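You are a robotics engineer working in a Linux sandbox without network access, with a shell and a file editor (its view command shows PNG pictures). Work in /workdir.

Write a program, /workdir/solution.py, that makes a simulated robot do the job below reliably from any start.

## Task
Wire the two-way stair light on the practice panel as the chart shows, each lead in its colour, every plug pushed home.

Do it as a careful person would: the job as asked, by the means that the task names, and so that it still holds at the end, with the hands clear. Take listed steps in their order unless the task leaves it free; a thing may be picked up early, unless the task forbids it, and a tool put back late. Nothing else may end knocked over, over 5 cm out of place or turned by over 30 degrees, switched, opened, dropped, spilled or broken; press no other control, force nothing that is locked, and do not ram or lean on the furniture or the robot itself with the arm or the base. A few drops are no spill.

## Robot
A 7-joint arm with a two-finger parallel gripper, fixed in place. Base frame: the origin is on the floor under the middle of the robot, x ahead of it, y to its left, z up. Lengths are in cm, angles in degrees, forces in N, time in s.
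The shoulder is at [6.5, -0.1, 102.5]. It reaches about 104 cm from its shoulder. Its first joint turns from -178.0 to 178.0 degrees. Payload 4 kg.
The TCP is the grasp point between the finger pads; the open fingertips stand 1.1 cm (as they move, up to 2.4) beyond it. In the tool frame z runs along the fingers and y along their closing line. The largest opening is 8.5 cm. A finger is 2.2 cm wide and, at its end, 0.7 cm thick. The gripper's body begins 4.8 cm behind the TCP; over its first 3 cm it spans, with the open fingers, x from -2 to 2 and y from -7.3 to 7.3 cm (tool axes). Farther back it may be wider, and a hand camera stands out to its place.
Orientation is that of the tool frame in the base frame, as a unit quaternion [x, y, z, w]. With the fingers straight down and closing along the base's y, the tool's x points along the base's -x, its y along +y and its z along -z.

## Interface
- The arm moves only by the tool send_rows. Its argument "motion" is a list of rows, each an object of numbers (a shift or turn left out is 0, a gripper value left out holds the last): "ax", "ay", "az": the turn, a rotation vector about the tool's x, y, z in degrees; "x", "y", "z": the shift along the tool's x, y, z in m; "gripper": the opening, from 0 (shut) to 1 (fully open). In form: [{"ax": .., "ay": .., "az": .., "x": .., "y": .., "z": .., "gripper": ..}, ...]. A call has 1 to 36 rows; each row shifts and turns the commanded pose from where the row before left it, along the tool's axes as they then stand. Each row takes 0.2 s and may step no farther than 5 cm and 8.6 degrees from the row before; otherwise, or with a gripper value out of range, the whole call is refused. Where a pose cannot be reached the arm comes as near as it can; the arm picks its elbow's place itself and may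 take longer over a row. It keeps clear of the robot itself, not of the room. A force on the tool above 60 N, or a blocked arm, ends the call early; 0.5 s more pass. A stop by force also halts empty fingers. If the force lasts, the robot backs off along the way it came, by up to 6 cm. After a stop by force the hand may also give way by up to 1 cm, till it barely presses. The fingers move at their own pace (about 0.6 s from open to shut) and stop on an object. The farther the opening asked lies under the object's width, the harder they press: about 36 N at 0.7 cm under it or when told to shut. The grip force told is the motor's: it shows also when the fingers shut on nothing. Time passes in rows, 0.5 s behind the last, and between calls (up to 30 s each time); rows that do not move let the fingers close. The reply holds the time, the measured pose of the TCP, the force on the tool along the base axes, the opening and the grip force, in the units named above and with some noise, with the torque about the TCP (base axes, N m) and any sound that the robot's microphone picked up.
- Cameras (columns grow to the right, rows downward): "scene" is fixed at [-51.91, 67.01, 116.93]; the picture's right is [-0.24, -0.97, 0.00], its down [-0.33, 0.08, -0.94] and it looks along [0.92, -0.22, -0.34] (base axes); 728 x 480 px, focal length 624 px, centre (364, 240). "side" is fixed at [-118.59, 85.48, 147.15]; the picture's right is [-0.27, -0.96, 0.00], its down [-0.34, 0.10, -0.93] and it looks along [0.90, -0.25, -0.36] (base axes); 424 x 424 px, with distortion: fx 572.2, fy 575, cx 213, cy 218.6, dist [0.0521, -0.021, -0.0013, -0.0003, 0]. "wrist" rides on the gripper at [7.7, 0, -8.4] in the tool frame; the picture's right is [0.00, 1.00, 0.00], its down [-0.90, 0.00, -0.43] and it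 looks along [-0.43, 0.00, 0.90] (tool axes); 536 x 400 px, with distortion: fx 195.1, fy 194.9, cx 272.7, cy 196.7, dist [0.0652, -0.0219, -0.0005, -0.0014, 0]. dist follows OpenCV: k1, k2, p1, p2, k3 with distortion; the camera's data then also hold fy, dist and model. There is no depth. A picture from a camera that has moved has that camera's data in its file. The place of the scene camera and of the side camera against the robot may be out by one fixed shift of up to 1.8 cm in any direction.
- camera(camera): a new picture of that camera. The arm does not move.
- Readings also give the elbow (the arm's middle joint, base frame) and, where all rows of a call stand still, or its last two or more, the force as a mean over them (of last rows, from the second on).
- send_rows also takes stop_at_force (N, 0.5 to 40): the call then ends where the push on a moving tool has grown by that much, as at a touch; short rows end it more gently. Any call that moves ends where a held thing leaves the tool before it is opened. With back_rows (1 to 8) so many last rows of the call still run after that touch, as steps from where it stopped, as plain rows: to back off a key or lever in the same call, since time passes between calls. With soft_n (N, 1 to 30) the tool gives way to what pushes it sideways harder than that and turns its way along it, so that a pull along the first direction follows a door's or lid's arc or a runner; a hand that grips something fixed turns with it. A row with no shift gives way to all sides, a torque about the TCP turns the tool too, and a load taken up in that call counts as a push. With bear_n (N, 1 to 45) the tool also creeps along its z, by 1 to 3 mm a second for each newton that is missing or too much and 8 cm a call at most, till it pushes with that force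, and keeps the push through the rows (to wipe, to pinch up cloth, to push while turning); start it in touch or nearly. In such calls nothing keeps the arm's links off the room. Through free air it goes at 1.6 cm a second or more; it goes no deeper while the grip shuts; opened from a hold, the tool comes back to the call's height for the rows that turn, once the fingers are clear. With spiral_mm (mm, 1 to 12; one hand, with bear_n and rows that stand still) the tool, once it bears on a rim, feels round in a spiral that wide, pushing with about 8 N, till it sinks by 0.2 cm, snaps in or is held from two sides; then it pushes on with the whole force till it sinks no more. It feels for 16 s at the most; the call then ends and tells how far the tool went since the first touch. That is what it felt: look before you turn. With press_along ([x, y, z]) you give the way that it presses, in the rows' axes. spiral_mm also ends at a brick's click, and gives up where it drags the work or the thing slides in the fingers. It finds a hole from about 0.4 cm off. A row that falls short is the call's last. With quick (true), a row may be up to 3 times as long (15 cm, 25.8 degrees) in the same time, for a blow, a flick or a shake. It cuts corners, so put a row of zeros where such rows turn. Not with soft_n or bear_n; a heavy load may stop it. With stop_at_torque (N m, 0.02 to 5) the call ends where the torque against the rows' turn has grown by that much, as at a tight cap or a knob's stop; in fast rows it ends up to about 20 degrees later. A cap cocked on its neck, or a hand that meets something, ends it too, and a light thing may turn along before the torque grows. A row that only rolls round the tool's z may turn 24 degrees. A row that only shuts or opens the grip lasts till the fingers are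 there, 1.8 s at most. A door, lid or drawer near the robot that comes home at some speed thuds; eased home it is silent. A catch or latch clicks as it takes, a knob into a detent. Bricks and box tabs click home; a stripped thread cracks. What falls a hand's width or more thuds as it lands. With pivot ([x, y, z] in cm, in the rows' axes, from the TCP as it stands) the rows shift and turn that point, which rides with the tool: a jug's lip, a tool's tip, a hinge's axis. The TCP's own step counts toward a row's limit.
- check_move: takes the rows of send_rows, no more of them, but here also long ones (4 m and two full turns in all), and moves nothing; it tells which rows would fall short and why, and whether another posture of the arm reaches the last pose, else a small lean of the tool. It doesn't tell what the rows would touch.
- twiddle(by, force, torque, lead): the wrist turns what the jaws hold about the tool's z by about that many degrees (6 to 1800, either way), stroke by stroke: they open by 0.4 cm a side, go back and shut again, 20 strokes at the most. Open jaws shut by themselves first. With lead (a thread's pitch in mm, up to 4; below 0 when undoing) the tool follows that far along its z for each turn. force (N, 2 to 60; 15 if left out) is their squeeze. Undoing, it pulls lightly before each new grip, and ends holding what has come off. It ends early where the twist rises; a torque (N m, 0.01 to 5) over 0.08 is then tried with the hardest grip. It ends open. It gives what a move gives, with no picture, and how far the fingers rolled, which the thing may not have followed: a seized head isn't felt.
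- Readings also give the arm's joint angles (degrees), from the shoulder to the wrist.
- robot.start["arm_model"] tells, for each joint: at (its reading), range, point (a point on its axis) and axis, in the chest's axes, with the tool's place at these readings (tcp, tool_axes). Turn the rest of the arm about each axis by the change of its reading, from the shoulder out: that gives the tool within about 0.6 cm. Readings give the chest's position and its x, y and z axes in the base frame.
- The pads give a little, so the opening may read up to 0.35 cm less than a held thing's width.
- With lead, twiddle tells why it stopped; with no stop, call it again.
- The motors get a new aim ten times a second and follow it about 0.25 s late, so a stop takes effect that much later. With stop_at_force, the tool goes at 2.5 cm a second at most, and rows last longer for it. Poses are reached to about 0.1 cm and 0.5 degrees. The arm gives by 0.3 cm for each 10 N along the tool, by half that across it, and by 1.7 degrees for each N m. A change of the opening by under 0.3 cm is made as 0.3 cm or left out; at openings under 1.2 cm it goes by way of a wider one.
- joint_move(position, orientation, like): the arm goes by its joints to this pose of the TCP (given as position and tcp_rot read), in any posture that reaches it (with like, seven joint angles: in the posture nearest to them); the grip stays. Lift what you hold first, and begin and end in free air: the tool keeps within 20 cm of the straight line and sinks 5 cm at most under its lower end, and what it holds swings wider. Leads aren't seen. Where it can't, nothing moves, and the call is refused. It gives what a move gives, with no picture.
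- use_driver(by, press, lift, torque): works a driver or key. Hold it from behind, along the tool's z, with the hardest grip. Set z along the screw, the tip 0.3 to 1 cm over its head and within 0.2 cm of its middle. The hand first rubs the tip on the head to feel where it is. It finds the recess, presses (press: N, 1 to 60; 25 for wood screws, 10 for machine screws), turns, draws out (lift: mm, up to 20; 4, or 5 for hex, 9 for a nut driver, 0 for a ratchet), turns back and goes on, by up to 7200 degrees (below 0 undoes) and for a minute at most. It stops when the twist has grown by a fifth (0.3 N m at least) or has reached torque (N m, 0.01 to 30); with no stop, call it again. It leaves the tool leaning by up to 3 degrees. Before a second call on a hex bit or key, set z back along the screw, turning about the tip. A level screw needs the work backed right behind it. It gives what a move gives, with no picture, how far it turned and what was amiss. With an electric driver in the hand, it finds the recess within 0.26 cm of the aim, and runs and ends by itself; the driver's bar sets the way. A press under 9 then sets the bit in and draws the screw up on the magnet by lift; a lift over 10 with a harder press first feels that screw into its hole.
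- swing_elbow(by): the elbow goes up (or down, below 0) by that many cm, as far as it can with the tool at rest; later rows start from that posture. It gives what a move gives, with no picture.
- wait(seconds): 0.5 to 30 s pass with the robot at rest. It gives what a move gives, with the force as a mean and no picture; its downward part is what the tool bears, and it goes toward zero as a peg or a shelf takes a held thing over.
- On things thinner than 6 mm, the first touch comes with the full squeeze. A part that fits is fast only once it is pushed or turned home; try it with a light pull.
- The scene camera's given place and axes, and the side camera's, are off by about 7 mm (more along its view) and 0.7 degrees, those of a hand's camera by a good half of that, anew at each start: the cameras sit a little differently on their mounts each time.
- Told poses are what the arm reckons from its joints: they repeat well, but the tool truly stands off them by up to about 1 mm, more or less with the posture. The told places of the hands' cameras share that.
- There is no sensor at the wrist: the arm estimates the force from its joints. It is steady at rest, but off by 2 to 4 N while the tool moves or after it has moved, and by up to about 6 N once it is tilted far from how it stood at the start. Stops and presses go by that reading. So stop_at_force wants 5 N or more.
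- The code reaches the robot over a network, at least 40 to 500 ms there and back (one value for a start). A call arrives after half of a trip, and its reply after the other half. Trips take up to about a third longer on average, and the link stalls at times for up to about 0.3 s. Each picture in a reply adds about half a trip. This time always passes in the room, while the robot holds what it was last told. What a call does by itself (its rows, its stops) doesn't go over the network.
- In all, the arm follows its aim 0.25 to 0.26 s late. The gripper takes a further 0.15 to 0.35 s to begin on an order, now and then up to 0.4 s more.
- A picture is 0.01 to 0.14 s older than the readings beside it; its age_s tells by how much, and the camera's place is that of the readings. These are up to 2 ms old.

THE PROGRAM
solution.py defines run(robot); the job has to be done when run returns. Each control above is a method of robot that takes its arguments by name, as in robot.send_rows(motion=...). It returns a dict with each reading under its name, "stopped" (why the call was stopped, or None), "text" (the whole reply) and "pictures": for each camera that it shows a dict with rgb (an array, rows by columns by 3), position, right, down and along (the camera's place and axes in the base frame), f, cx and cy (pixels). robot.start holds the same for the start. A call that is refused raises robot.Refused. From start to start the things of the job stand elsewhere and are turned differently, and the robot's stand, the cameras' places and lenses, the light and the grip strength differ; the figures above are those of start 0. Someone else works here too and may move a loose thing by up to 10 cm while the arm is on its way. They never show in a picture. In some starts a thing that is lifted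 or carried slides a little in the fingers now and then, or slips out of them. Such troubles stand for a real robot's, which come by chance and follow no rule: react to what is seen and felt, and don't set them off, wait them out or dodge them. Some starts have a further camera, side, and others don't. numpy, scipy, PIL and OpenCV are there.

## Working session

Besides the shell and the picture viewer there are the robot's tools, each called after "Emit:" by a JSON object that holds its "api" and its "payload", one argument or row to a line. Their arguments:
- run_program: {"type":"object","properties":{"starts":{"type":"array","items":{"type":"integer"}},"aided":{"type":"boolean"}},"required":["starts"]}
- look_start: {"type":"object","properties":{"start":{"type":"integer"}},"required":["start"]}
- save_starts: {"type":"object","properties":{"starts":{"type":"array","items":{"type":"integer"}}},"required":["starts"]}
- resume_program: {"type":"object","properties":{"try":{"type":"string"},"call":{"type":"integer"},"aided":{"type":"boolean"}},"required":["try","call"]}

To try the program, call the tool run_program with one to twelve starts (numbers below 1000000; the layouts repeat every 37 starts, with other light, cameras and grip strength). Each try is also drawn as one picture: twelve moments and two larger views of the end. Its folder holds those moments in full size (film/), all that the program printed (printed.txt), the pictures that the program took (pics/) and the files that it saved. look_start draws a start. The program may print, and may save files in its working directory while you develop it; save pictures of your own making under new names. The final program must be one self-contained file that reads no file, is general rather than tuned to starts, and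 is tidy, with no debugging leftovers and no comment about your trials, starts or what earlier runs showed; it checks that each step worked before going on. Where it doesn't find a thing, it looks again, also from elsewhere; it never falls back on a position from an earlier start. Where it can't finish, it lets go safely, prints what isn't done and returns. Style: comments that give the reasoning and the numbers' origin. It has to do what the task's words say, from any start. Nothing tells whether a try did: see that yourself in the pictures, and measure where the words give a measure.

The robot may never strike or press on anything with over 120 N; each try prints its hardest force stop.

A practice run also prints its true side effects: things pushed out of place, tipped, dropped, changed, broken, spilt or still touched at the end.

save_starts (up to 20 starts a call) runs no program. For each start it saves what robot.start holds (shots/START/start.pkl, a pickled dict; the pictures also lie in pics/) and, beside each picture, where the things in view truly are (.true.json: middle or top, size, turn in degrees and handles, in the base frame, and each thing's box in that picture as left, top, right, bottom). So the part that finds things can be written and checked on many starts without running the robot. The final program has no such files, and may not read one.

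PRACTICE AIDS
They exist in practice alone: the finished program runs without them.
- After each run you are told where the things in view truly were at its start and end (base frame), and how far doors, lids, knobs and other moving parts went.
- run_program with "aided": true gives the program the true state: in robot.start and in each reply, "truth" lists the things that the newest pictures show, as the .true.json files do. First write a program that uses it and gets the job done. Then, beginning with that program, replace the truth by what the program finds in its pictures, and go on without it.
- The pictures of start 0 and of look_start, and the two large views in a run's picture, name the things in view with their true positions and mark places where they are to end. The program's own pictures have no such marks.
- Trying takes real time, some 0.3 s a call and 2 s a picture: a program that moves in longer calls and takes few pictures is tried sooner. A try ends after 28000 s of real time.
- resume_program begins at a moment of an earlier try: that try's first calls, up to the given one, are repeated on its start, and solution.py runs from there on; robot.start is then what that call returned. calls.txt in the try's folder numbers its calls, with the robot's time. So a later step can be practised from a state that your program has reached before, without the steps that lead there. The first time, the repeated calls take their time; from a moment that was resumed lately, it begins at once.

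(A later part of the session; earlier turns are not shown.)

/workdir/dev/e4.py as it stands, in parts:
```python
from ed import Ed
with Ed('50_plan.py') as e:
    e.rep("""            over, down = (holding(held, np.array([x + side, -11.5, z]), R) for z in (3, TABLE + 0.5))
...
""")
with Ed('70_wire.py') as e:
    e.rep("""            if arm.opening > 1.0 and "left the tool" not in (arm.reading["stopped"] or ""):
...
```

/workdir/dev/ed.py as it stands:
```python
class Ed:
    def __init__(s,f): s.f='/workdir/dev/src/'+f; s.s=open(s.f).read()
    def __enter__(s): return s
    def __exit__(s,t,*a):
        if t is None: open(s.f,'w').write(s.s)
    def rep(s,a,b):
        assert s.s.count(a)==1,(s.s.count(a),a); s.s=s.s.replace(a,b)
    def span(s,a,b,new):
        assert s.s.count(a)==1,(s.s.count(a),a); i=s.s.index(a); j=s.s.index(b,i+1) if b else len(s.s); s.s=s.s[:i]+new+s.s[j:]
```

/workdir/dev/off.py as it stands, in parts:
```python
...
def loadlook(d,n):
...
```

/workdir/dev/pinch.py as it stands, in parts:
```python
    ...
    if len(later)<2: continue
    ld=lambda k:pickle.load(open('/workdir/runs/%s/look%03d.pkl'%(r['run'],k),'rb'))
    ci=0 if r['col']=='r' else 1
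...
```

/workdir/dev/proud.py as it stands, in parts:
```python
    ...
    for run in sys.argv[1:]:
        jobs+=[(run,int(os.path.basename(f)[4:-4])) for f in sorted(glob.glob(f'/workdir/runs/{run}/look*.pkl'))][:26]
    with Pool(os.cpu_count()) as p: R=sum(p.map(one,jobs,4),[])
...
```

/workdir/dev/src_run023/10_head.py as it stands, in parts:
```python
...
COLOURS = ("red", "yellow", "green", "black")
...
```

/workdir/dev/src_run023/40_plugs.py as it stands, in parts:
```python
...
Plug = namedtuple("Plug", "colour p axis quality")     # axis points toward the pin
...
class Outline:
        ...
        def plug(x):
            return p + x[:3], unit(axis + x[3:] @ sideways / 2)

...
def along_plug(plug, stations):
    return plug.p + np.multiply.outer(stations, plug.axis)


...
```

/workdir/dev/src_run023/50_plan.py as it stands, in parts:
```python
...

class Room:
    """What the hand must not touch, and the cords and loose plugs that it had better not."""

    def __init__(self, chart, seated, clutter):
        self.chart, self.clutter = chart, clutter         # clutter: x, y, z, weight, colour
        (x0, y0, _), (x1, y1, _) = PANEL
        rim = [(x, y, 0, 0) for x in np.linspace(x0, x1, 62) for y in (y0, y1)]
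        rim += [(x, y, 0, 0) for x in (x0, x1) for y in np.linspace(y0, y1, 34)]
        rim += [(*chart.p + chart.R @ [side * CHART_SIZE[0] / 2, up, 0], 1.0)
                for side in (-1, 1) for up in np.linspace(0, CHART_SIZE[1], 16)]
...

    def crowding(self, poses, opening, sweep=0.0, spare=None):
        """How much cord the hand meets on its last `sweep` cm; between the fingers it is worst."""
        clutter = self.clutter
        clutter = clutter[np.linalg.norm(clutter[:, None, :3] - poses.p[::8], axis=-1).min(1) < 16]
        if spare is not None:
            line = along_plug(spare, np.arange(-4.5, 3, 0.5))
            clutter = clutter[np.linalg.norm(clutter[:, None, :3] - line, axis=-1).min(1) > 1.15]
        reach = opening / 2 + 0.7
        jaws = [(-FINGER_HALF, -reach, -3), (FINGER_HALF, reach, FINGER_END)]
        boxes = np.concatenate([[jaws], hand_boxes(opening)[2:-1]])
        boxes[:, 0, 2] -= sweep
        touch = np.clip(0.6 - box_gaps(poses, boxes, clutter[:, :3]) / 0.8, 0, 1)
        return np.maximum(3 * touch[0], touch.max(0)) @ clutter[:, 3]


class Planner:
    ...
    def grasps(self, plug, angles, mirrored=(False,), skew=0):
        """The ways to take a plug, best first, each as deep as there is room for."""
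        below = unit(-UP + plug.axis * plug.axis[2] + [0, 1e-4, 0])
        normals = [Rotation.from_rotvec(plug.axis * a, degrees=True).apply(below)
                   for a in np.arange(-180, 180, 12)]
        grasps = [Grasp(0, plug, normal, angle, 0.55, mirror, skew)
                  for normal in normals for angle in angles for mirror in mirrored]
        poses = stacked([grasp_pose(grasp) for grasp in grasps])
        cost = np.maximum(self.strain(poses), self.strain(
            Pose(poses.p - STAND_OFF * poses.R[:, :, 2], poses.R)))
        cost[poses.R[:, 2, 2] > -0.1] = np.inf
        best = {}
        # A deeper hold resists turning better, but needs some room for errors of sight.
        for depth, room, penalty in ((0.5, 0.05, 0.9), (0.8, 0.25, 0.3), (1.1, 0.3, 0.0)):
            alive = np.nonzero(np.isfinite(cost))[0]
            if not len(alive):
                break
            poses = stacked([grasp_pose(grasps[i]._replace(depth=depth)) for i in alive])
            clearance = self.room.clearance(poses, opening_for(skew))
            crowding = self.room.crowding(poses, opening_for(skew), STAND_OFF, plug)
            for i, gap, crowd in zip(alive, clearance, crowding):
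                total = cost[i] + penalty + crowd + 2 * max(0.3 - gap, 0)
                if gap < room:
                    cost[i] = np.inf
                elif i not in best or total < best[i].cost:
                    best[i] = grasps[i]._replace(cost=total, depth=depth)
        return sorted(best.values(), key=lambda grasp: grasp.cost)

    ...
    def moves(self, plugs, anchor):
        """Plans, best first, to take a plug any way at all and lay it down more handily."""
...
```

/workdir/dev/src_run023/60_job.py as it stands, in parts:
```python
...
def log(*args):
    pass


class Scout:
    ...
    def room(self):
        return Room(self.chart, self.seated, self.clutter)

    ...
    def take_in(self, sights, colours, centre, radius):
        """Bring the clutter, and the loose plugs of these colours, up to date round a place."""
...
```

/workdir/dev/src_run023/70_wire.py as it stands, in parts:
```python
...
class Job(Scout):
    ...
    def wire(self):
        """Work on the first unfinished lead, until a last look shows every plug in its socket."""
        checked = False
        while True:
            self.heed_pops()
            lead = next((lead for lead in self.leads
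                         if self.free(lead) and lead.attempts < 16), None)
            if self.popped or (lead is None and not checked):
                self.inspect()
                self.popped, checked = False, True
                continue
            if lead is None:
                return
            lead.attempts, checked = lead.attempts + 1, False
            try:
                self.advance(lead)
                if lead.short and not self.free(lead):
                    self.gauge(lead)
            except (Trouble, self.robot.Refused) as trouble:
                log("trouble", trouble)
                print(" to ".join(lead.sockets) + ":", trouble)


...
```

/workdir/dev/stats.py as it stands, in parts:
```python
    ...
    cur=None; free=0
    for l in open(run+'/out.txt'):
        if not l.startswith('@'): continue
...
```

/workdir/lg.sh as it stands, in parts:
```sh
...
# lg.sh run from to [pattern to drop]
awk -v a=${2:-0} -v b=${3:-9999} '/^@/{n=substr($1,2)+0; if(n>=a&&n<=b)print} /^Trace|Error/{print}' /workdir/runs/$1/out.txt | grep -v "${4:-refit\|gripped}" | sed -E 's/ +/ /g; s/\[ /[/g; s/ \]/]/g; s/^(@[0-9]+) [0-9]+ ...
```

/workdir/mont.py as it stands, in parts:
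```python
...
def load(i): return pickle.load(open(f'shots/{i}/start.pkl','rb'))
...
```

View /workdir/v/a.png

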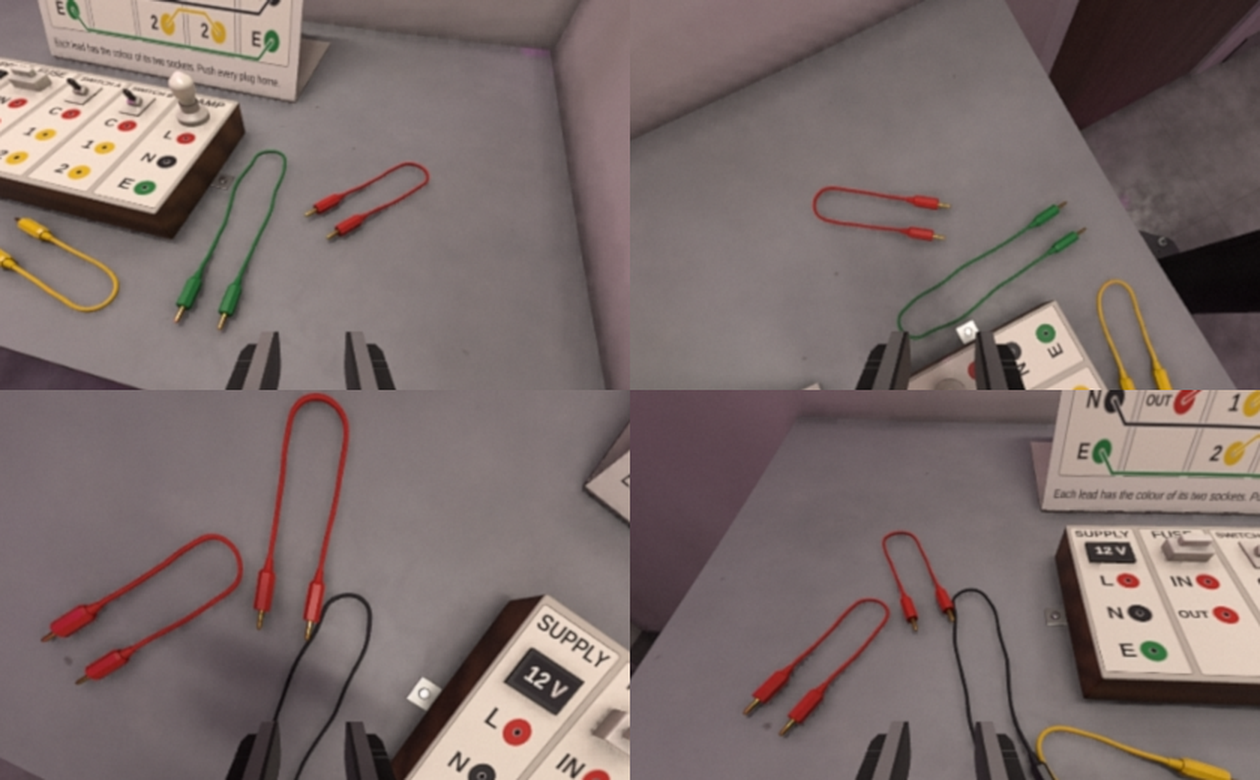

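```bash
cd /workdir/dev; cat off.py; ls *.py | tr '\n' ' '
```

```text
# offline helpers
import glob, pickle, json, sys, time
for f in sorted(glob.glob('/workdir/dev/src/*.py')): exec(compile(open(f).read(),f,'exec'))
np.set_printoptions(precision=2, suppress=True, linewidth=200)
def mkview(d):
    v=View.__new__(View); v.__dict__.update(d); v.told=Pose(*v.told); return v
def survey(s):
    vs,mount,o,h=pickle.load(open(f'/workdir/runs/008_start{s}/views.pkl','rb'))
    return [mkview(d).place(mount,o,turn('Z',h)) for d in vs],o,h
def truth(s,o,h):
    out={}
    for f in glob.glob(f'/workdir/shots/{s}/pics/*.true.json'):
        d=json.load(open(f)); d=d if isinstance(d,list) else d.get('things',d)
        for t in d:
            if 'plug' in t['name']: out[tuple(t['centre'])]=(t['name'].split()[0],(np.array(t['centre'])-o)@turn('Z',h),level(t['yaw']-90-h))
    return list(out.values())
def records(d):
    f=open(f'/workdir/runs/{d}/rec.pkl','rb'); out=[]
    while True:
        try: out.append(pickle.load(f))
        except EOFError: return out
def loadlook(d,n):
    L=pickle.load(open(f'/workdir/runs/{d}/look{n:03d}.pkl','rb'))
    class Rb: pass
    rb=Rb(); rb.start=L['reading']; job=Job(rb); job.arm.set_frame(L['origin'],heading_of(L['axes'][:,0])); job.chart=Pose(*L['chart']); job.seated=list(L['seated']); job.clutter=L['clutter']; job.mount=L['mount']
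    job.loose={c:[Plug(*p) for p in l] for c,l in L['loose'].items()}
    vs=[]
    for d in L['views']:
        v=Sight.__new__(Sight); v.__dict__.update(d); v.rgb=cv2.imdecode(d['rgb'],1); v.told=Pose(*v.told); vs.append(v.analyse(job.chart))
    return job,vs,L
def frame(s):
    st=pickle.load(open(f'/workdir/shots/{s}/start.pkl','rb')); m=match_panel(View(st['pictures']['wrist'])); o=m.origin.copy(); o[2]=78; return o,turn('Z',round(m.heading/45)*45),st
ba0.py charts.py chk.py crop.py crops.py e1.py e2.py e3.py e4.py e5.py e6.py ed.py edge.py hi.py lib0.py m1.py m2.py off.py p1.py p2.py p_tmp.py pinch.py proud.py proud2.py proud3.py proud4.py reach.py rec.py res_ins.py resume.py resume_squeeze.py rims.py shapes.py side.py snapf.py stats.py t1.py t2.py t3.py t4.py t5.py t6.py t7.py t8.py t9.py tc.py tg.py tg2.py tw.py 
```

```bash
cd /workdir/dev; cat > f1.py <<'E'
exec(open('off.py').read())
job,vs,L=loadlook('023_start85',64)
plugs=job.take_in(vs,['red'],L['centre'],26)
plugs=[p for p in plugs if np.linalg.norm(p.p-L['centre'])<12]
C=job.clutter
for p in plugs:
    line=along_plug(p,np.arange(-4.5,3,0.5)); d=np.linalg.norm(C[:,None,:3]-line,axis=-1).min(1)
    f=C[:,4]!=0
    print(p.p,'foreign within 1.15: %.2f, 2: %.2f, 3: %.2f'%tuple(C[f&(d<r),3].sum() for r in(1.15,2,3)))
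    pl=job.planner
    g=pl.grasps(p,(48,56,64,72,80)); print(' direct',[(round(x.cost,1),x.angle) for x in g[:3]])
    m=next(pl.moves([p],None),None); print(' move',m and (round(m.grasp.cost,1),m.grasp.angle,m.grasp.skew,m.waypoints[-1].p))
    g=pl.grasps(p,range(60,136,15),(False,True)); print(' any',[(round(x.cost,1),x.angle) for x in g[:3]])
print(C[(C[:,4]==3)&(np.linalg.norm(C[:,:2]-[-32.6,4.1],axis=1)<4)])
E
python f1.py
```

```text
[-36.43   2.7   -3.33] foreign within 1.15: 0.00, 2: 0.00, 3: 0.00
 direct []
 move (np.float64(9.9), 90, 0, array([-34.06, -10.76,  -1.18]))
 any [(np.float64(7.6), 135), (np.float64(7.6), 135), (np.float64(8.0), 120)]
[-32.64   4.08  -3.33] foreign within 1.15: 0.49, 2: 1.01, 3: 1.70
 direct []
 move (np.float64(9.7), 135, 0, array([-31.28, -10.25,  -1.11]))
 any [(np.float64(7.3), 135), (np.float64(7.3), 135), (np.float64(7.7), 120)]
[[-31.53   0.53  -3.4    0.12   3.  ]
 [-31.66   0.53  -2.8    0.14   3.  ]
 [-31.6    0.53  -2.07   0.04   3.  ]
 [-31.53   1.33  -3.4    0.12   3.  ]
 [-31.63   1.23  -2.8    0.1    3.  ]
 [-31.57   1.29  -2.12   0.03   3.  ]
 [-31.63   2.23  -3.4    0.05   3.  ]
 [-31.63   2.23  -2.8    0.1    3.  ]
 [-31.51   2.77  -3.4    0.07   3.  ]
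 [-31.66   2.73  -3.     0.04   3.  ]
 [-31.73   4.73  -3.4    0.03   3.  ]
 [-31.58   5.38  -3.4    0.1    3.  ]
 [-31.44   5.39  -2.89   0.07   3.  ]
 [-31.49   5.29  -1.96   0.03   3.  ]
 [-31.33   5.93  -3.4    0.03   3.  ]
 [-30.75   6.15  -3.4    0.07   3.  ]
 [-30.77   6.09  -2.92   0.03   3.  ]
 [-29.93   6.33  -3.4    0.06   3.  ]
 [-29.83   6.23  -3.     0.05   3.  ]
 [-29.8    6.73  -3.4    0.04   3.  ]]
```

```bash
cd /workdir/dev; cat > f2.py <<'E'
exec(open('off.py').read())
import re,os
rows=[]
for d in sorted(glob.glob('/workdir/runs/019*')+glob.glob('/workdir/runs/021*')+glob.glob('/workdir/runs/023*')):
    looks=sorted(int(os.path.basename(f)[4:-4]) for f in glob.glob(d+'/look*.pkl'))
    lines=[l for l in open(d+'/out.txt') if l.startswith('@') or 'thud' in l]
    for i,l in enumerate(lines):
        m=re.match(r'@(\d+) \d+s plan c([\d.]+) (\w)\[(.*?)\]\[(.*?)\].* a(\d+) .*-> (None|\w+)',l)
        if not m: continue
        nxt=[x for x in lines[i+1:] if ' plan ' in x or ' refit ' in x or ' cord ' in x]
        if not nxt or ' plan ' in nxt[0]: continue
        n=int(m[1]); later=[k for k in looks if k>n]
        if not later: continue
        C=pickle.load(open(d+'/look%03d.pkl'%later[0],'rb'))['clutter']
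        p=Plug(m[3],np.array(m[4].split(),float),np.array(m[5].split(),float),1)
        if p.p[2]>0: continue
        ci='rygb'.index(m[3]); f=C[:,4]!=ci
        dd=np.linalg.norm(C[:,None,:3]-along_plug(p,np.arange(-1.5,1.1,0.5)),axis=-1).min(1)
        w=C[f&(dd<1.3),3].sum()
        rest=[]
        for x in lines[i+1:]:
            if ' found ' in x: break
            if 'trouble' in x: rest.append(x.split('trouble')[1].strip()[:30])
            if 'thud' in x: rest.append('THUD')
            if 'gripped' in x: rest.append(x.split()[3])
        rows.append((w,os.path.basename(d),n,m[3],m[7],rest,np.bincount(C[f&(dd<1.3),4].astype(int),C[f&(dd<1.3),3],4).round(2)))
rows.sort(key=lambda r:-r[0]); print(len(rows),[sum(r[0]>t for r in rows) for t in (0.05,0.15,0.3,0.5)])
for r in rows[:22]: print('%.2f'%r[0],*r[1:])
print([r[1:5] for r in rows if 'THUD' in r[5]])
E
python f2.py
```

```text
637 [np.int64(67), np.int64(34), np.int64(19), np.int64(12)]
2.73 019_start22 629 y switch ['1.31', 'something is caught under the '] [0.   0.   0.   2.73]
1.85 023_start90 357 r switch ['1.33'] [0.   1.85 0.   0.  ]
1.46 023_start88 85 r supply ['1.40'] [0.   1.46 0.   0.  ]
1.30 019_start21 265 r switch ['1.33'] [0.   0.   1.24 0.07]
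1.02 019_start26 104 r fuse ['1.32', 'the plug did not arrive: it fe'] [0.   0.98 0.   0.04]
1.02 021_start26 227 r lamp ['1.40'] [0.   0.99 0.   0.02]
0.86 019_start4 160 r switch ['1.41'] [0.   0.84 0.   0.02]
0.86 021_start6 305 r switch ['1.37'] [0.   0.86 0.   0.  ]
0.70 021_start13 276 r fuse ['1.27'] [0.  0.  0.  0.7]
0.68 021_start2 320 r switch ['1.29'] [0.   0.68 0.   0.  ]
0.60 023_start91 92 r fuse ['1.40'] [0.   0.57 0.   0.03]
0.51 019_start17 57 r supply ['1.32', 'THUD', 'the plug did not arrive: it fe'] [0.   0.   0.   0.51]
0.46 019_start17 91 r fuse ['something lay under the finger'] [0.   0.   0.   0.46]
0.43 023_start93 306 r switch ['1.39'] [0.   0.44 0.   0.  ]
0.37 019_start17 544 y None ['0.36', 'the fingers did not close on t'] [0.   0.   0.   0.37]
0.35 023_start84 129 r supply ['1.29'] [0.   0.35 0.   0.  ]
0.32 021_start9 207 r switch ['1.33'] [0.   0.32 0.   0.  ]
0.32 023_start85 228 r switch ['1.36'] [0.   0.32 0.   0.  ]
0.31 021_start3 279 r switch ['1.32'] [0.   0.24 0.   0.07]
0.30 019_start19 86 r fuse ['1.33'] [0.  0.3 0.  0. ]
0.29 021_start22 355 r fuse ['1.41'] [0.   0.29 0.   0.  ]
0.28 023_start89 318 r switch ['1.32'] [0.   0.28 0.   0.  ]
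[('019_start17', 57, 'r', 'supply'), ('023_start85', 64, 'r', 'None'), ('023_start91', 61, 'r', 'supply'), ('021_start21', 408, 'y', 'switch')]
```

```bash
cd /workdir/dev; sed -n '/^@61 .*plan/,/found/p' ../runs/023_start91/out.txt | grep -v "check\|swing" | sed -E 's/ +/ /g; s/q \[[^]]*\]//' | cut -c1-150 | head -12; grep "^@.* all" ../runs/023_start91/out.txt | sed -E 's/ +/ /g' | tr '|' '\n' | grep " b\|r\[-" ; cat > f3.py <<'E'
exec(open('off.py').read())
import re,os
for d,n,c in [('023_start90',357,0),('023_start88',85,0),('021_start26',227,0),('019_start22',629,1),('019_start21',265,0),('023_start91',61,0)]:
    D='/workdir/runs/'+d
    looks=sorted(int(os.path.basename(f)[4:-4]) for f in glob.glob(D+'/look*.pkl'))
    l=[l for l in open(D+'/out.txt') if l.startswith('@%d '%n) and ' plan ' in l][-1]
    m=re.match(r'@(\d+) \d+s plan c([\d.]+) (\w)\[(.*?)\]\[(.*?)\]',l)
    C=pickle.load(open(D+'/look%03d.pkl'%[k for k in looks if k>n][0],'rb'))['clutter']
    p=np.array(m[4].split(),float); a=np.array(m[5].split(),float)
    f=C[C[:,4]!=c]; s=(f[:,:3]-p)@a; r=np.linalg.norm(f[:,:3]-p-s[:,None]*a,axis=1)
    k=(abs(s)<3)&(r<1.6)
    print(d,n,p,'\n  ',' '.join('%s(s%.1f r%.1f w%.2f)'%('rygb'[int(x[4])],ss,rr,x[3]) for x,ss,rr in zip(f[k],s[k],r[k]) if x[3]>0.06))
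E
python f3.py
```

```text
@61 101s plan c13.1 r[-26.7 -2.4 -3.3][-0.08 -1. 0. ] q0.87 a72 d0.5 m0 pick[ 85. 0. -18.] -> supply L [-16.4 2.8 4.5] [40. 0. 72.] n7
 #63 send_ 9 t 107.8 p [33.25, 55.63, 82.8] F [0.1, 0.6, 1.8] w 2.81  
 #65 camera {'camera': 'wrist'} real 105
@65 105s refit [0. 0.01 0. ] 0.07
 #66 send_ 2 t 109.2 p [32.06, 54.87, 78.18] F [-0.4, -0.2, 1.6] w 2.81  
 #67 send_ 4 {'stop_at_force': 10} t 110.7 p [31.78, 54.49, 76.68] F [-0.2, -0.2, 1.5] w 2.81  
 #68 send_ 1 t 112.6 p [31.84, 54.51, 76.76] F [0.6, -0.3, 2.9] w 1.29  
@68 112s gripped 1.29 [0.07 0.06 0.01]
 #69 send_ 35 t 121.2 p [41.96, 50.3, 82.37] F [4.6, -0.9, -0.1] w 1.29  heard: thud 
 #70 send_ 10 {'stop_at_force': 8} t 123.9 p [42.02, 50.32, 81.34] F [2.3, -0.1, 3.3] w 1.29  stopped in row 10: the force on the tool changed by as m
@70 141s lowered 0.46 [1.7 1.56 3.3 ]
 #71 send_ 10 {'bear_n': 10} t 126.4 p [41.97, 50.35, 80.79] F [3.2, -0.3, 3.0] w 1.29  the tool went since the first touch: [-0.06, 0.02, -0.52] stop
 r[-26.7 -2.4 -3.3][-0.08 -1. 0. ] q0.97 
 r[-40.5 -9. -3.3][-0.39 -0.92 -0. ] q0.89 
 r[-44.1 -7.5 -3.3][-0.38 -0.92 -0. ] q0.95 
 r[-22.6 -2.7 -3.3][-0.1 -1. 0. ] q0.89 
 b[-31.5 -10.6 -3.3][-0.58 -0.82 0. ] q0.87 
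 b[-28.3 -12.9 -3.3][-0.58 -0.82 0. ] q0.89 
 b[-20. 6.1 -2.4][ 0.19 -0.86 0.47] q0.57]
023_start90 357 [ -6.6 -11.7  -2.3] 
   y(s2.4 r1.6 w0.12) y(s2.1 r1.0 w0.10) y(s1.8 r1.0 w0.24) y(s1.5 r1.4 w0.12) y(s1.7 r0.4 w0.07) y(s1.5 r0.3 w0.13) y(s1.1 r0.9 w0.13) y(s1.3 r0.9 w0.07) y(s0.9 r0.6 w0.10) y(s0.6 r0.8 w0.23) y(s0.3 r1.4 w0.13) y(s1.1 r1.5 w0.15) y(s0.6 r1.5 w0.12) y(s0.5 r1.1 w0.24) y(s0.2 r1.2 w0.48) y(s-0.2 r1.5 w0.27)
023_start88 85 [-10.5  -9.1  -1.5] 
   y(s1.1 r1.5 w0.12) y(s0.6 r1.2 w0.07) y(s1.9 r1.1 w0.10) y(s1.5 r0.8 w0.20) y(s-0.2 r1.4 w0.08) y(s2.1 r0.7 w0.14) y(s1.8 r0.2 w0.14) y(s1.3 r0.5 w0.19) y(s0.9 r1.1 w0.09) y(s2.4 r0.9 w0.18) y(s2.0 r0.8 w0.36) y(s1.5 r1.0 w0.36) y(s1.0 r1.4 w0.22) y(s2.0 r1.4 w0.16) y(s1.7 r1.2 w0.16) y(s2.7 r1.5 w0.18) y(s2.3 r1.5 w0.36)
021_start26 227 [ 12.6 -10.6  -2. ] 
   y(s1.2 r1.4 w0.10) y(s0.9 r1.1 w0.31) y(s0.4 r1.1 w0.31) y(s0.1 r1.3 w0.14) y(s0.3 r1.3 w0.34) y(s-0.0 r1.1 w0.29) y(s3.0 r1.0 w0.10) y(s0.2 r1.0 w0.07) y(s2.8 r1.4 w0.12)
019_start22 629 [-24.5 -11.8  -3.4] 
   b(s-1.0 r1.0 w0.12) b(s-1.1 r1.0 w0.07) b(s-0.3 r0.8 w0.18) b(s-0.2 r0.9 w0.19) b(s0.5 r0.6 w0.18) b(s0.5 r0.7 w0.21) b(s1.2 r0.4 w0.15) b(s1.2 r0.5 w0.07) b(s2.0 r0.2 w0.12) b(s2.8 r0.2 w0.12) b(s-1.9 r0.6 w0.16) b(s-2.0 r0.9 w0.30) b(s-1.5 r0.4 w0.12) b(s-1.3 r0.8 w0.30) b(s-1.2 r1.3 w0.08) b(s-0.5 r0.8 w0.21) b(s0.2 r0.8 w0.09)
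019_start21 265 [22.1 -5.2 -2.9] 
   g(s-2.5 r1.0 w0.15) g(s-2.9 r0.9 w0.36) g(s-1.7 r1.5 w0.15) g(s-2.0 r1.1 w0.48) g(s-2.2 r1.1 w0.45) g(s-2.4 r1.3 w0.13) g(s-1.1 r1.5 w0.24) g(s-1.2 r1.3 w0.48) g(s-1.4 r1.3 w0.31) g(s-0.4 r1.6 w0.18) g(s-0.5 r1.4 w0.25) g(s-0.7 r1.5 w0.11) b(s-1.6 r1.1 w0.07)
023_start91 61 [-26.7  -2.4  -3.3] 
   b(s2.9 r1.4 w0.12) b(s2.9 r1.5 w0.08) b(s2.1 r1.3 w0.07) b(s2.1 r1.4 w0.14) b(s1.3 r1.4 w0.07) b(s-2.2 r1.1 w0.07) b(s-2.7 r1.0 w0.10) b(s-2.8 r1.1 w0.14) b(s-2.9 r1.5 w0.10)
```

```bash
cd /workdir/dev; cat > e5.py <<'E'
from ed import Ed
with Ed('50_plan.py') as e:
    e.rep("""        if spare is not None:
            line = along_plug(spare, np.arange(-4.5, 3, 0.5))
            clutter = clutter[np.linalg.norm(clutter[:, None, :3] - line, axis=-1).min(1) > 1.15]
""","""        # The plug itself is no obstacle; but a lead that touches it would be pinched with it.
        line = along_plug(plug, np.arange(-4.5, 3, 0.5))
        touching = np.linalg.norm(clutter[:, None, :3] - line, axis=-1).min(1) < 1.15
        weights = clutter[:, 3] * np.where(
            touching, 2 * (clutter[:, 4] != COLOURS.index(plug.colour)), 1)
""")
    e.rep("touch.max(0)) @ clutter[:, 3]","touch.max(0)) @ weights")
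    e.rep("def crowding(self, poses, opening, sweep=0.0, spare=None):","def crowding(self, poses, opening, sweep, plug):")
E
python e5.py; grep -n "crowding(" src/*.py | cut -c1-140; python f1.py | head -8
for r in 86 92; do grep -B7 "trouble the plug did not arrive" ../runs/023_start$r/out.txt | sed -E 's/ +/ /g' | cut -c1-170; done
```

```text
src/50_plan.py:131:    def crowding(self, poses, opening, sweep, plug):
src/50_plan.py:182:            crowding = self.room.crowding(poses, opening_for(skew), STAND_OFF, plug)
src/50_plan.py:197:        cost += self.room.crowding(poses, OPEN, STAND_OFF, grasp.plug) / 3
src/50_plan.py:220:        crowding = self.room.crowding(poses, HELD, 0, grasp.plug).mean()
src/50_plan.py:327:                    + self.room.crowding(stacked([down]), OPEN, STAND_OFF, plan.grasp.plug)[0])
[-36.43   2.7   -3.33] foreign within 1.15: 0.00, 2: 0.00, 3: 0.00
 direct []
 move (np.float64(9.9), 90, 0, array([-34.06, -10.76,  -1.18]))
 any [(np.float64(7.6), 135), (np.float64(7.6), 135), (np.float64(8.0), 120)]
[-32.64   4.08  -3.33] foreign within 1.15: 0.49, 2: 1.01, 3: 1.70
 direct []
 move (np.float64(9.9), 120, 0, array([-31.52,  -9.82,  -0.95]))
 any [(np.float64(7.5), 135), (np.float64(7.5), 135), (np.float64(7.8), 120)]
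 #167 send_ 3 {'stop_at_force': 10} t 317.9 p [75.05, 16.54, 76.62] F [-0.7, -0.2, -0.9] w 2.79 q [-21, 67, -38, 82, -21, 12, 82] 
 #168 send_ 1 t 319.2 p [75.05, 16.53, 76.62] F [-0.7, -0.4, -0.8] w 1.29 q [-21, 67, -38, 82, -21, 12, 82] 
@168 317s gripped 1.29 [ 0.09 -0.04 -0. ]
 #169 send_ 11 t 322.0 p [61.64, 12.26, 77.84] F [-1.7, 0.2, 14.2] w 1.29 q [-38, 65, -48, 105, -16, 9, 94] 
 #170 send_ 12 t 324.9 p [74.94, 16.33, 76.52] F [-3.9, -1.0, 8.6] w 1.29 q [-20, 67, -36, 82, -24, 13, 84] 
 #171 send_ 1 t 326.5 p [74.92, 16.33, 76.5] F [0.1, 1.3, -2.1] w 2.79 q [-20, 67, -36, 82, -24, 13, 84] 
 #172 send_ 4 t 327.9 p [71.96, 12.88, 80.41] F [-0.9, 2.1, -2.4] w 2.79 q [-26, 61, -38, 89, -23, 15, 84] 
@172 326s trouble the plug did not arrive: it fell short
 #58 send_ 4 {'stop_at_force': 10} t 111.1 p [31.37, 69.86, 76.69] F [-0.2, 0.0, -0.2] w 2.79 q [51, 76, -60, 49, -118, -63, 169] 
 #59 send_ 1 t 112.4 p [31.37, 69.85, 76.68] F [-1.3, 0.3, 0.1] w 1.27 q [51, 76, -59, 50, -118, -62, 168] 
@59 102s gripped 1.27 [ 0.02 -0.07 0.03]
 #60 send_ 13 t 115.7 p [18.53, 55.57, 77.89] F [-0.3, -7.0, 17.8] w 1.27 q [44, 61, -57, 96, -110, -47, 142] 
 #61 send_ 14 t 119.3 p [31.33, 69.87, 76.64] F [-1.0, -5.1, 9.7] w 1.27 q [51, 76, -60, 50, -118, -62, 168] 
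 #62 send_ 1 t 121.3 p [31.32, 69.87, 76.63] F [-0.3, -0.1, 0.2] w 2.79 q [51, 76, -60, 50, -117, -62, 168] 
 #63 send_ 4 t 122.8 p [31.16, 68.15, 82.11] F [-0.6, 0.2, -0.7] w 2.79 q [49, 71, -62, 53, -119, -66, 168] 
@63 119s trouble the plug did not arrive: it fell short
```

```bash
cd /workdir/dev; cp src_run023/50_plan.py src/50_plan.py; cat > e5.py <<'E'
from ed import Ed
with Ed('50_plan.py') as e:
    e.rep("""        if spare is not None:
            line = along_plug(spare, np.arange(-4.5, 3, 0.5))
            clutter = clutter[np.linalg.norm(clutter[:, None, :3] - line, axis=-1).min(1) > 1.15]
""","""        clutter = clutter[gaps_from(plug, clutter[:, :3]) > 1.15]
""")
    e.rep("    def crowding(self, poses, opening, sweep=0.0, spare=None):",
'''    def entanglement(self, plug):
        """A cost for other leads that touch a plug: they may be pinched and dragged off with it."""
        others = self.clutter[self.clutter[:, 4] != COLOURS.index(plug.colour)]
        return min(5 * others[gaps_from(plug, others[:, :3]) < 1.3, 3].sum(), 4)

    def crowding(self, poses, opening, sweep, plug):''')
    e.rep('''class Room:
''','''def gaps_from(plug, points):
    """Distances of points from a plug's axis, from its pin to the cord's first stretch."""
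    line = along_plug(plug, np.arange(-4.5, 3, 0.5))
    return np.linalg.norm(points[:, None] - line, axis=-1).min(1)


class Room:
''')
    e.rep("""        cost[poses.R[:, 2, 2] > -0.1] = np.inf
""","""        cost += self.room.entanglement(plug)
        cost[poses.R[:, 2, 2] > -0.1] = np.inf
""")
E
python e5.py; python f1.py | head -8; awk 'length>100{print FILENAME": "FNR}' src/*.py
for r in 78 88 90 95 84; do echo == $r; grep "^@" ../runs/023_start$r/out.txt | grep -B9 "trouble the plug did not snap\|trouble the pin" | sed -E 's/ +/ /g; s/^(@[0-9]+) [0-9]+s/\1/' | cut -c1-75 | grep -v "refit\|found" | tail -9| tr '\n' ';' ; echo; done
```

```text
[-36.43   2.7   -3.33] foreign within 1.15: 0.00, 2: 0.00, 3: 0.00
 direct []
 move (np.float64(9.9), 90, 0, array([-34.06, -10.76,  -1.18]))
 any [(np.float64(7.6), 135), (np.float64(7.6), 135), (np.float64(8.0), 120)]
[-32.64   4.08  -3.33] foreign within 1.15: 0.49, 2: 1.01, 3: 1.70
 direct []
 move (np.float64(12.7), 135, 0, array([-31.28, -10.25,  -1.11]))
 any [(np.float64(10.3), 135), (np.float64(10.4), 135), (np.float64(10.8), 120)]
== 78
@159 spiral [-0.22 0.34 -0.45] stopped in row 10: it sank and bears again, ;@160 levered 0.03 0.60;@161 pushed [-1.41 0.71 11.3 ] 0.77 ;@162 pushed [-0. -0.85 20. ] 0.78 ;@163 pushed [ 1.34 3.04 19.4 ] 1.26 ;@164 pushed [ 0.14 1.27 25.3 ] 1.51 ;@165 pushed [-0.35 -1.2 30.7 ] 2.01 ;@166 pushed [ 0.57 -0.28 7. ] 2.01 ;@168 trouble the plug did not snap home;
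== 88
@709 spiral [-0.43 0.57 -0.79] stopped in row 10: it sank and bears again, ;@710 levered 0.25 0.93;@711 pushed [-0.71 0.28 14.1 ] 0.93 ;@712 pushed [-0.64 -0.21 21.6 ] 0.93 ;@713 pushed [-1.07 2.61 26.6 ] 0.95 ;@714 pushed [ 0.14 1.41 18.5 ] 1.78 ;@715 pushed [-1.07 2.05 32.3 ] 2.21 ;@716 pushed [-0.77 -3.33 -0.1 ] 2.22 ;@718 trouble the plug did not snap home;
== 90
@95 lowered 0.56 [ 1.91 -2.62 8.1 ];@96 spiral [ 0.02 0.17 -1.09] stopped in row 10: it sank and bears again, o;@97 pushed [-0.21 -1.77 11.5 ] 1.10 ;@98 pushed [ 0.5 -0.64 18. ] 1.17 ;@99 pushed [ 1.06 0.07 18.5 ] 1.69 ;@100 pushed [-0.64 2.76 24.9 ] 2.05 ;@101 pushed [ 1.41 -0.28 8. ] 2.05 ;@102 pushed [ 0.42 -0.42 4.3 ] 2.05 ;@104 trouble the plug did not snap home;
== 95
@175 pushed [-0.43 -1.84 7.1 ] 1.06 ;@176 pushed [-1.42 -1.55 13.4 ] 1.23 ;@177 pushed [-1.91 -2.33 22.6 ] 1.23 ;@178 pushed [-0.71 -0.99 28.2 ] 1.29 ;@179 pushed [-2.26 -0.85 33.9 ] 1.58 ;@180 pushed [-1.7 2.26 34.7 ] 2.01 ;@181 pushed [ 1.49 5.73 12.9 ] 2.01 ;@182 pushed [0.78 1.34 7.6 ] 1.99 ;@184 trouble the plug did not snap home;
== 84
@220 lowered -0.07 [ 0.42 -0. 2.2 ];@221 spiral [-0.22 0.37 -0.36] stopped in row 10: it sank and bears again, ;@224 lowered -0.07 [0.35 0.35 1.9 ];@225 spiral [-0.24 0.43 -0.39] stopped in row 10: it sank and bears again, ;@228 lowered -0.03 [-0.28 -0.71 0.8 ];@229 spiral [0.41 0.07 0.05] None;@232 lowered -0.04 [0.64 0.64 1.6 ];@233 spiral [-0.28 0.56 -0.39] None;@236 trouble the pin does not find the hole;
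```

```bash
cd /workdir/dev; cat > e6.py <<'E'
from ed import Ed
with Ed('70_wire.py') as e:
    e.rep("""            except (Trouble, self.robot.Refused) as trouble:
                log("trouble", trouble)
""","""            except (Trouble, self.robot.Refused, ValueError) as trouble:    # or a fit has failed
                log("trouble", trouble, isinstance(trouble, ValueError) and traceback.format_exc())
""")
E
python e6.py; cd /workdir; sh build.sh; cp -r dev/src dev/src_run024
```

```text
(no output)
```

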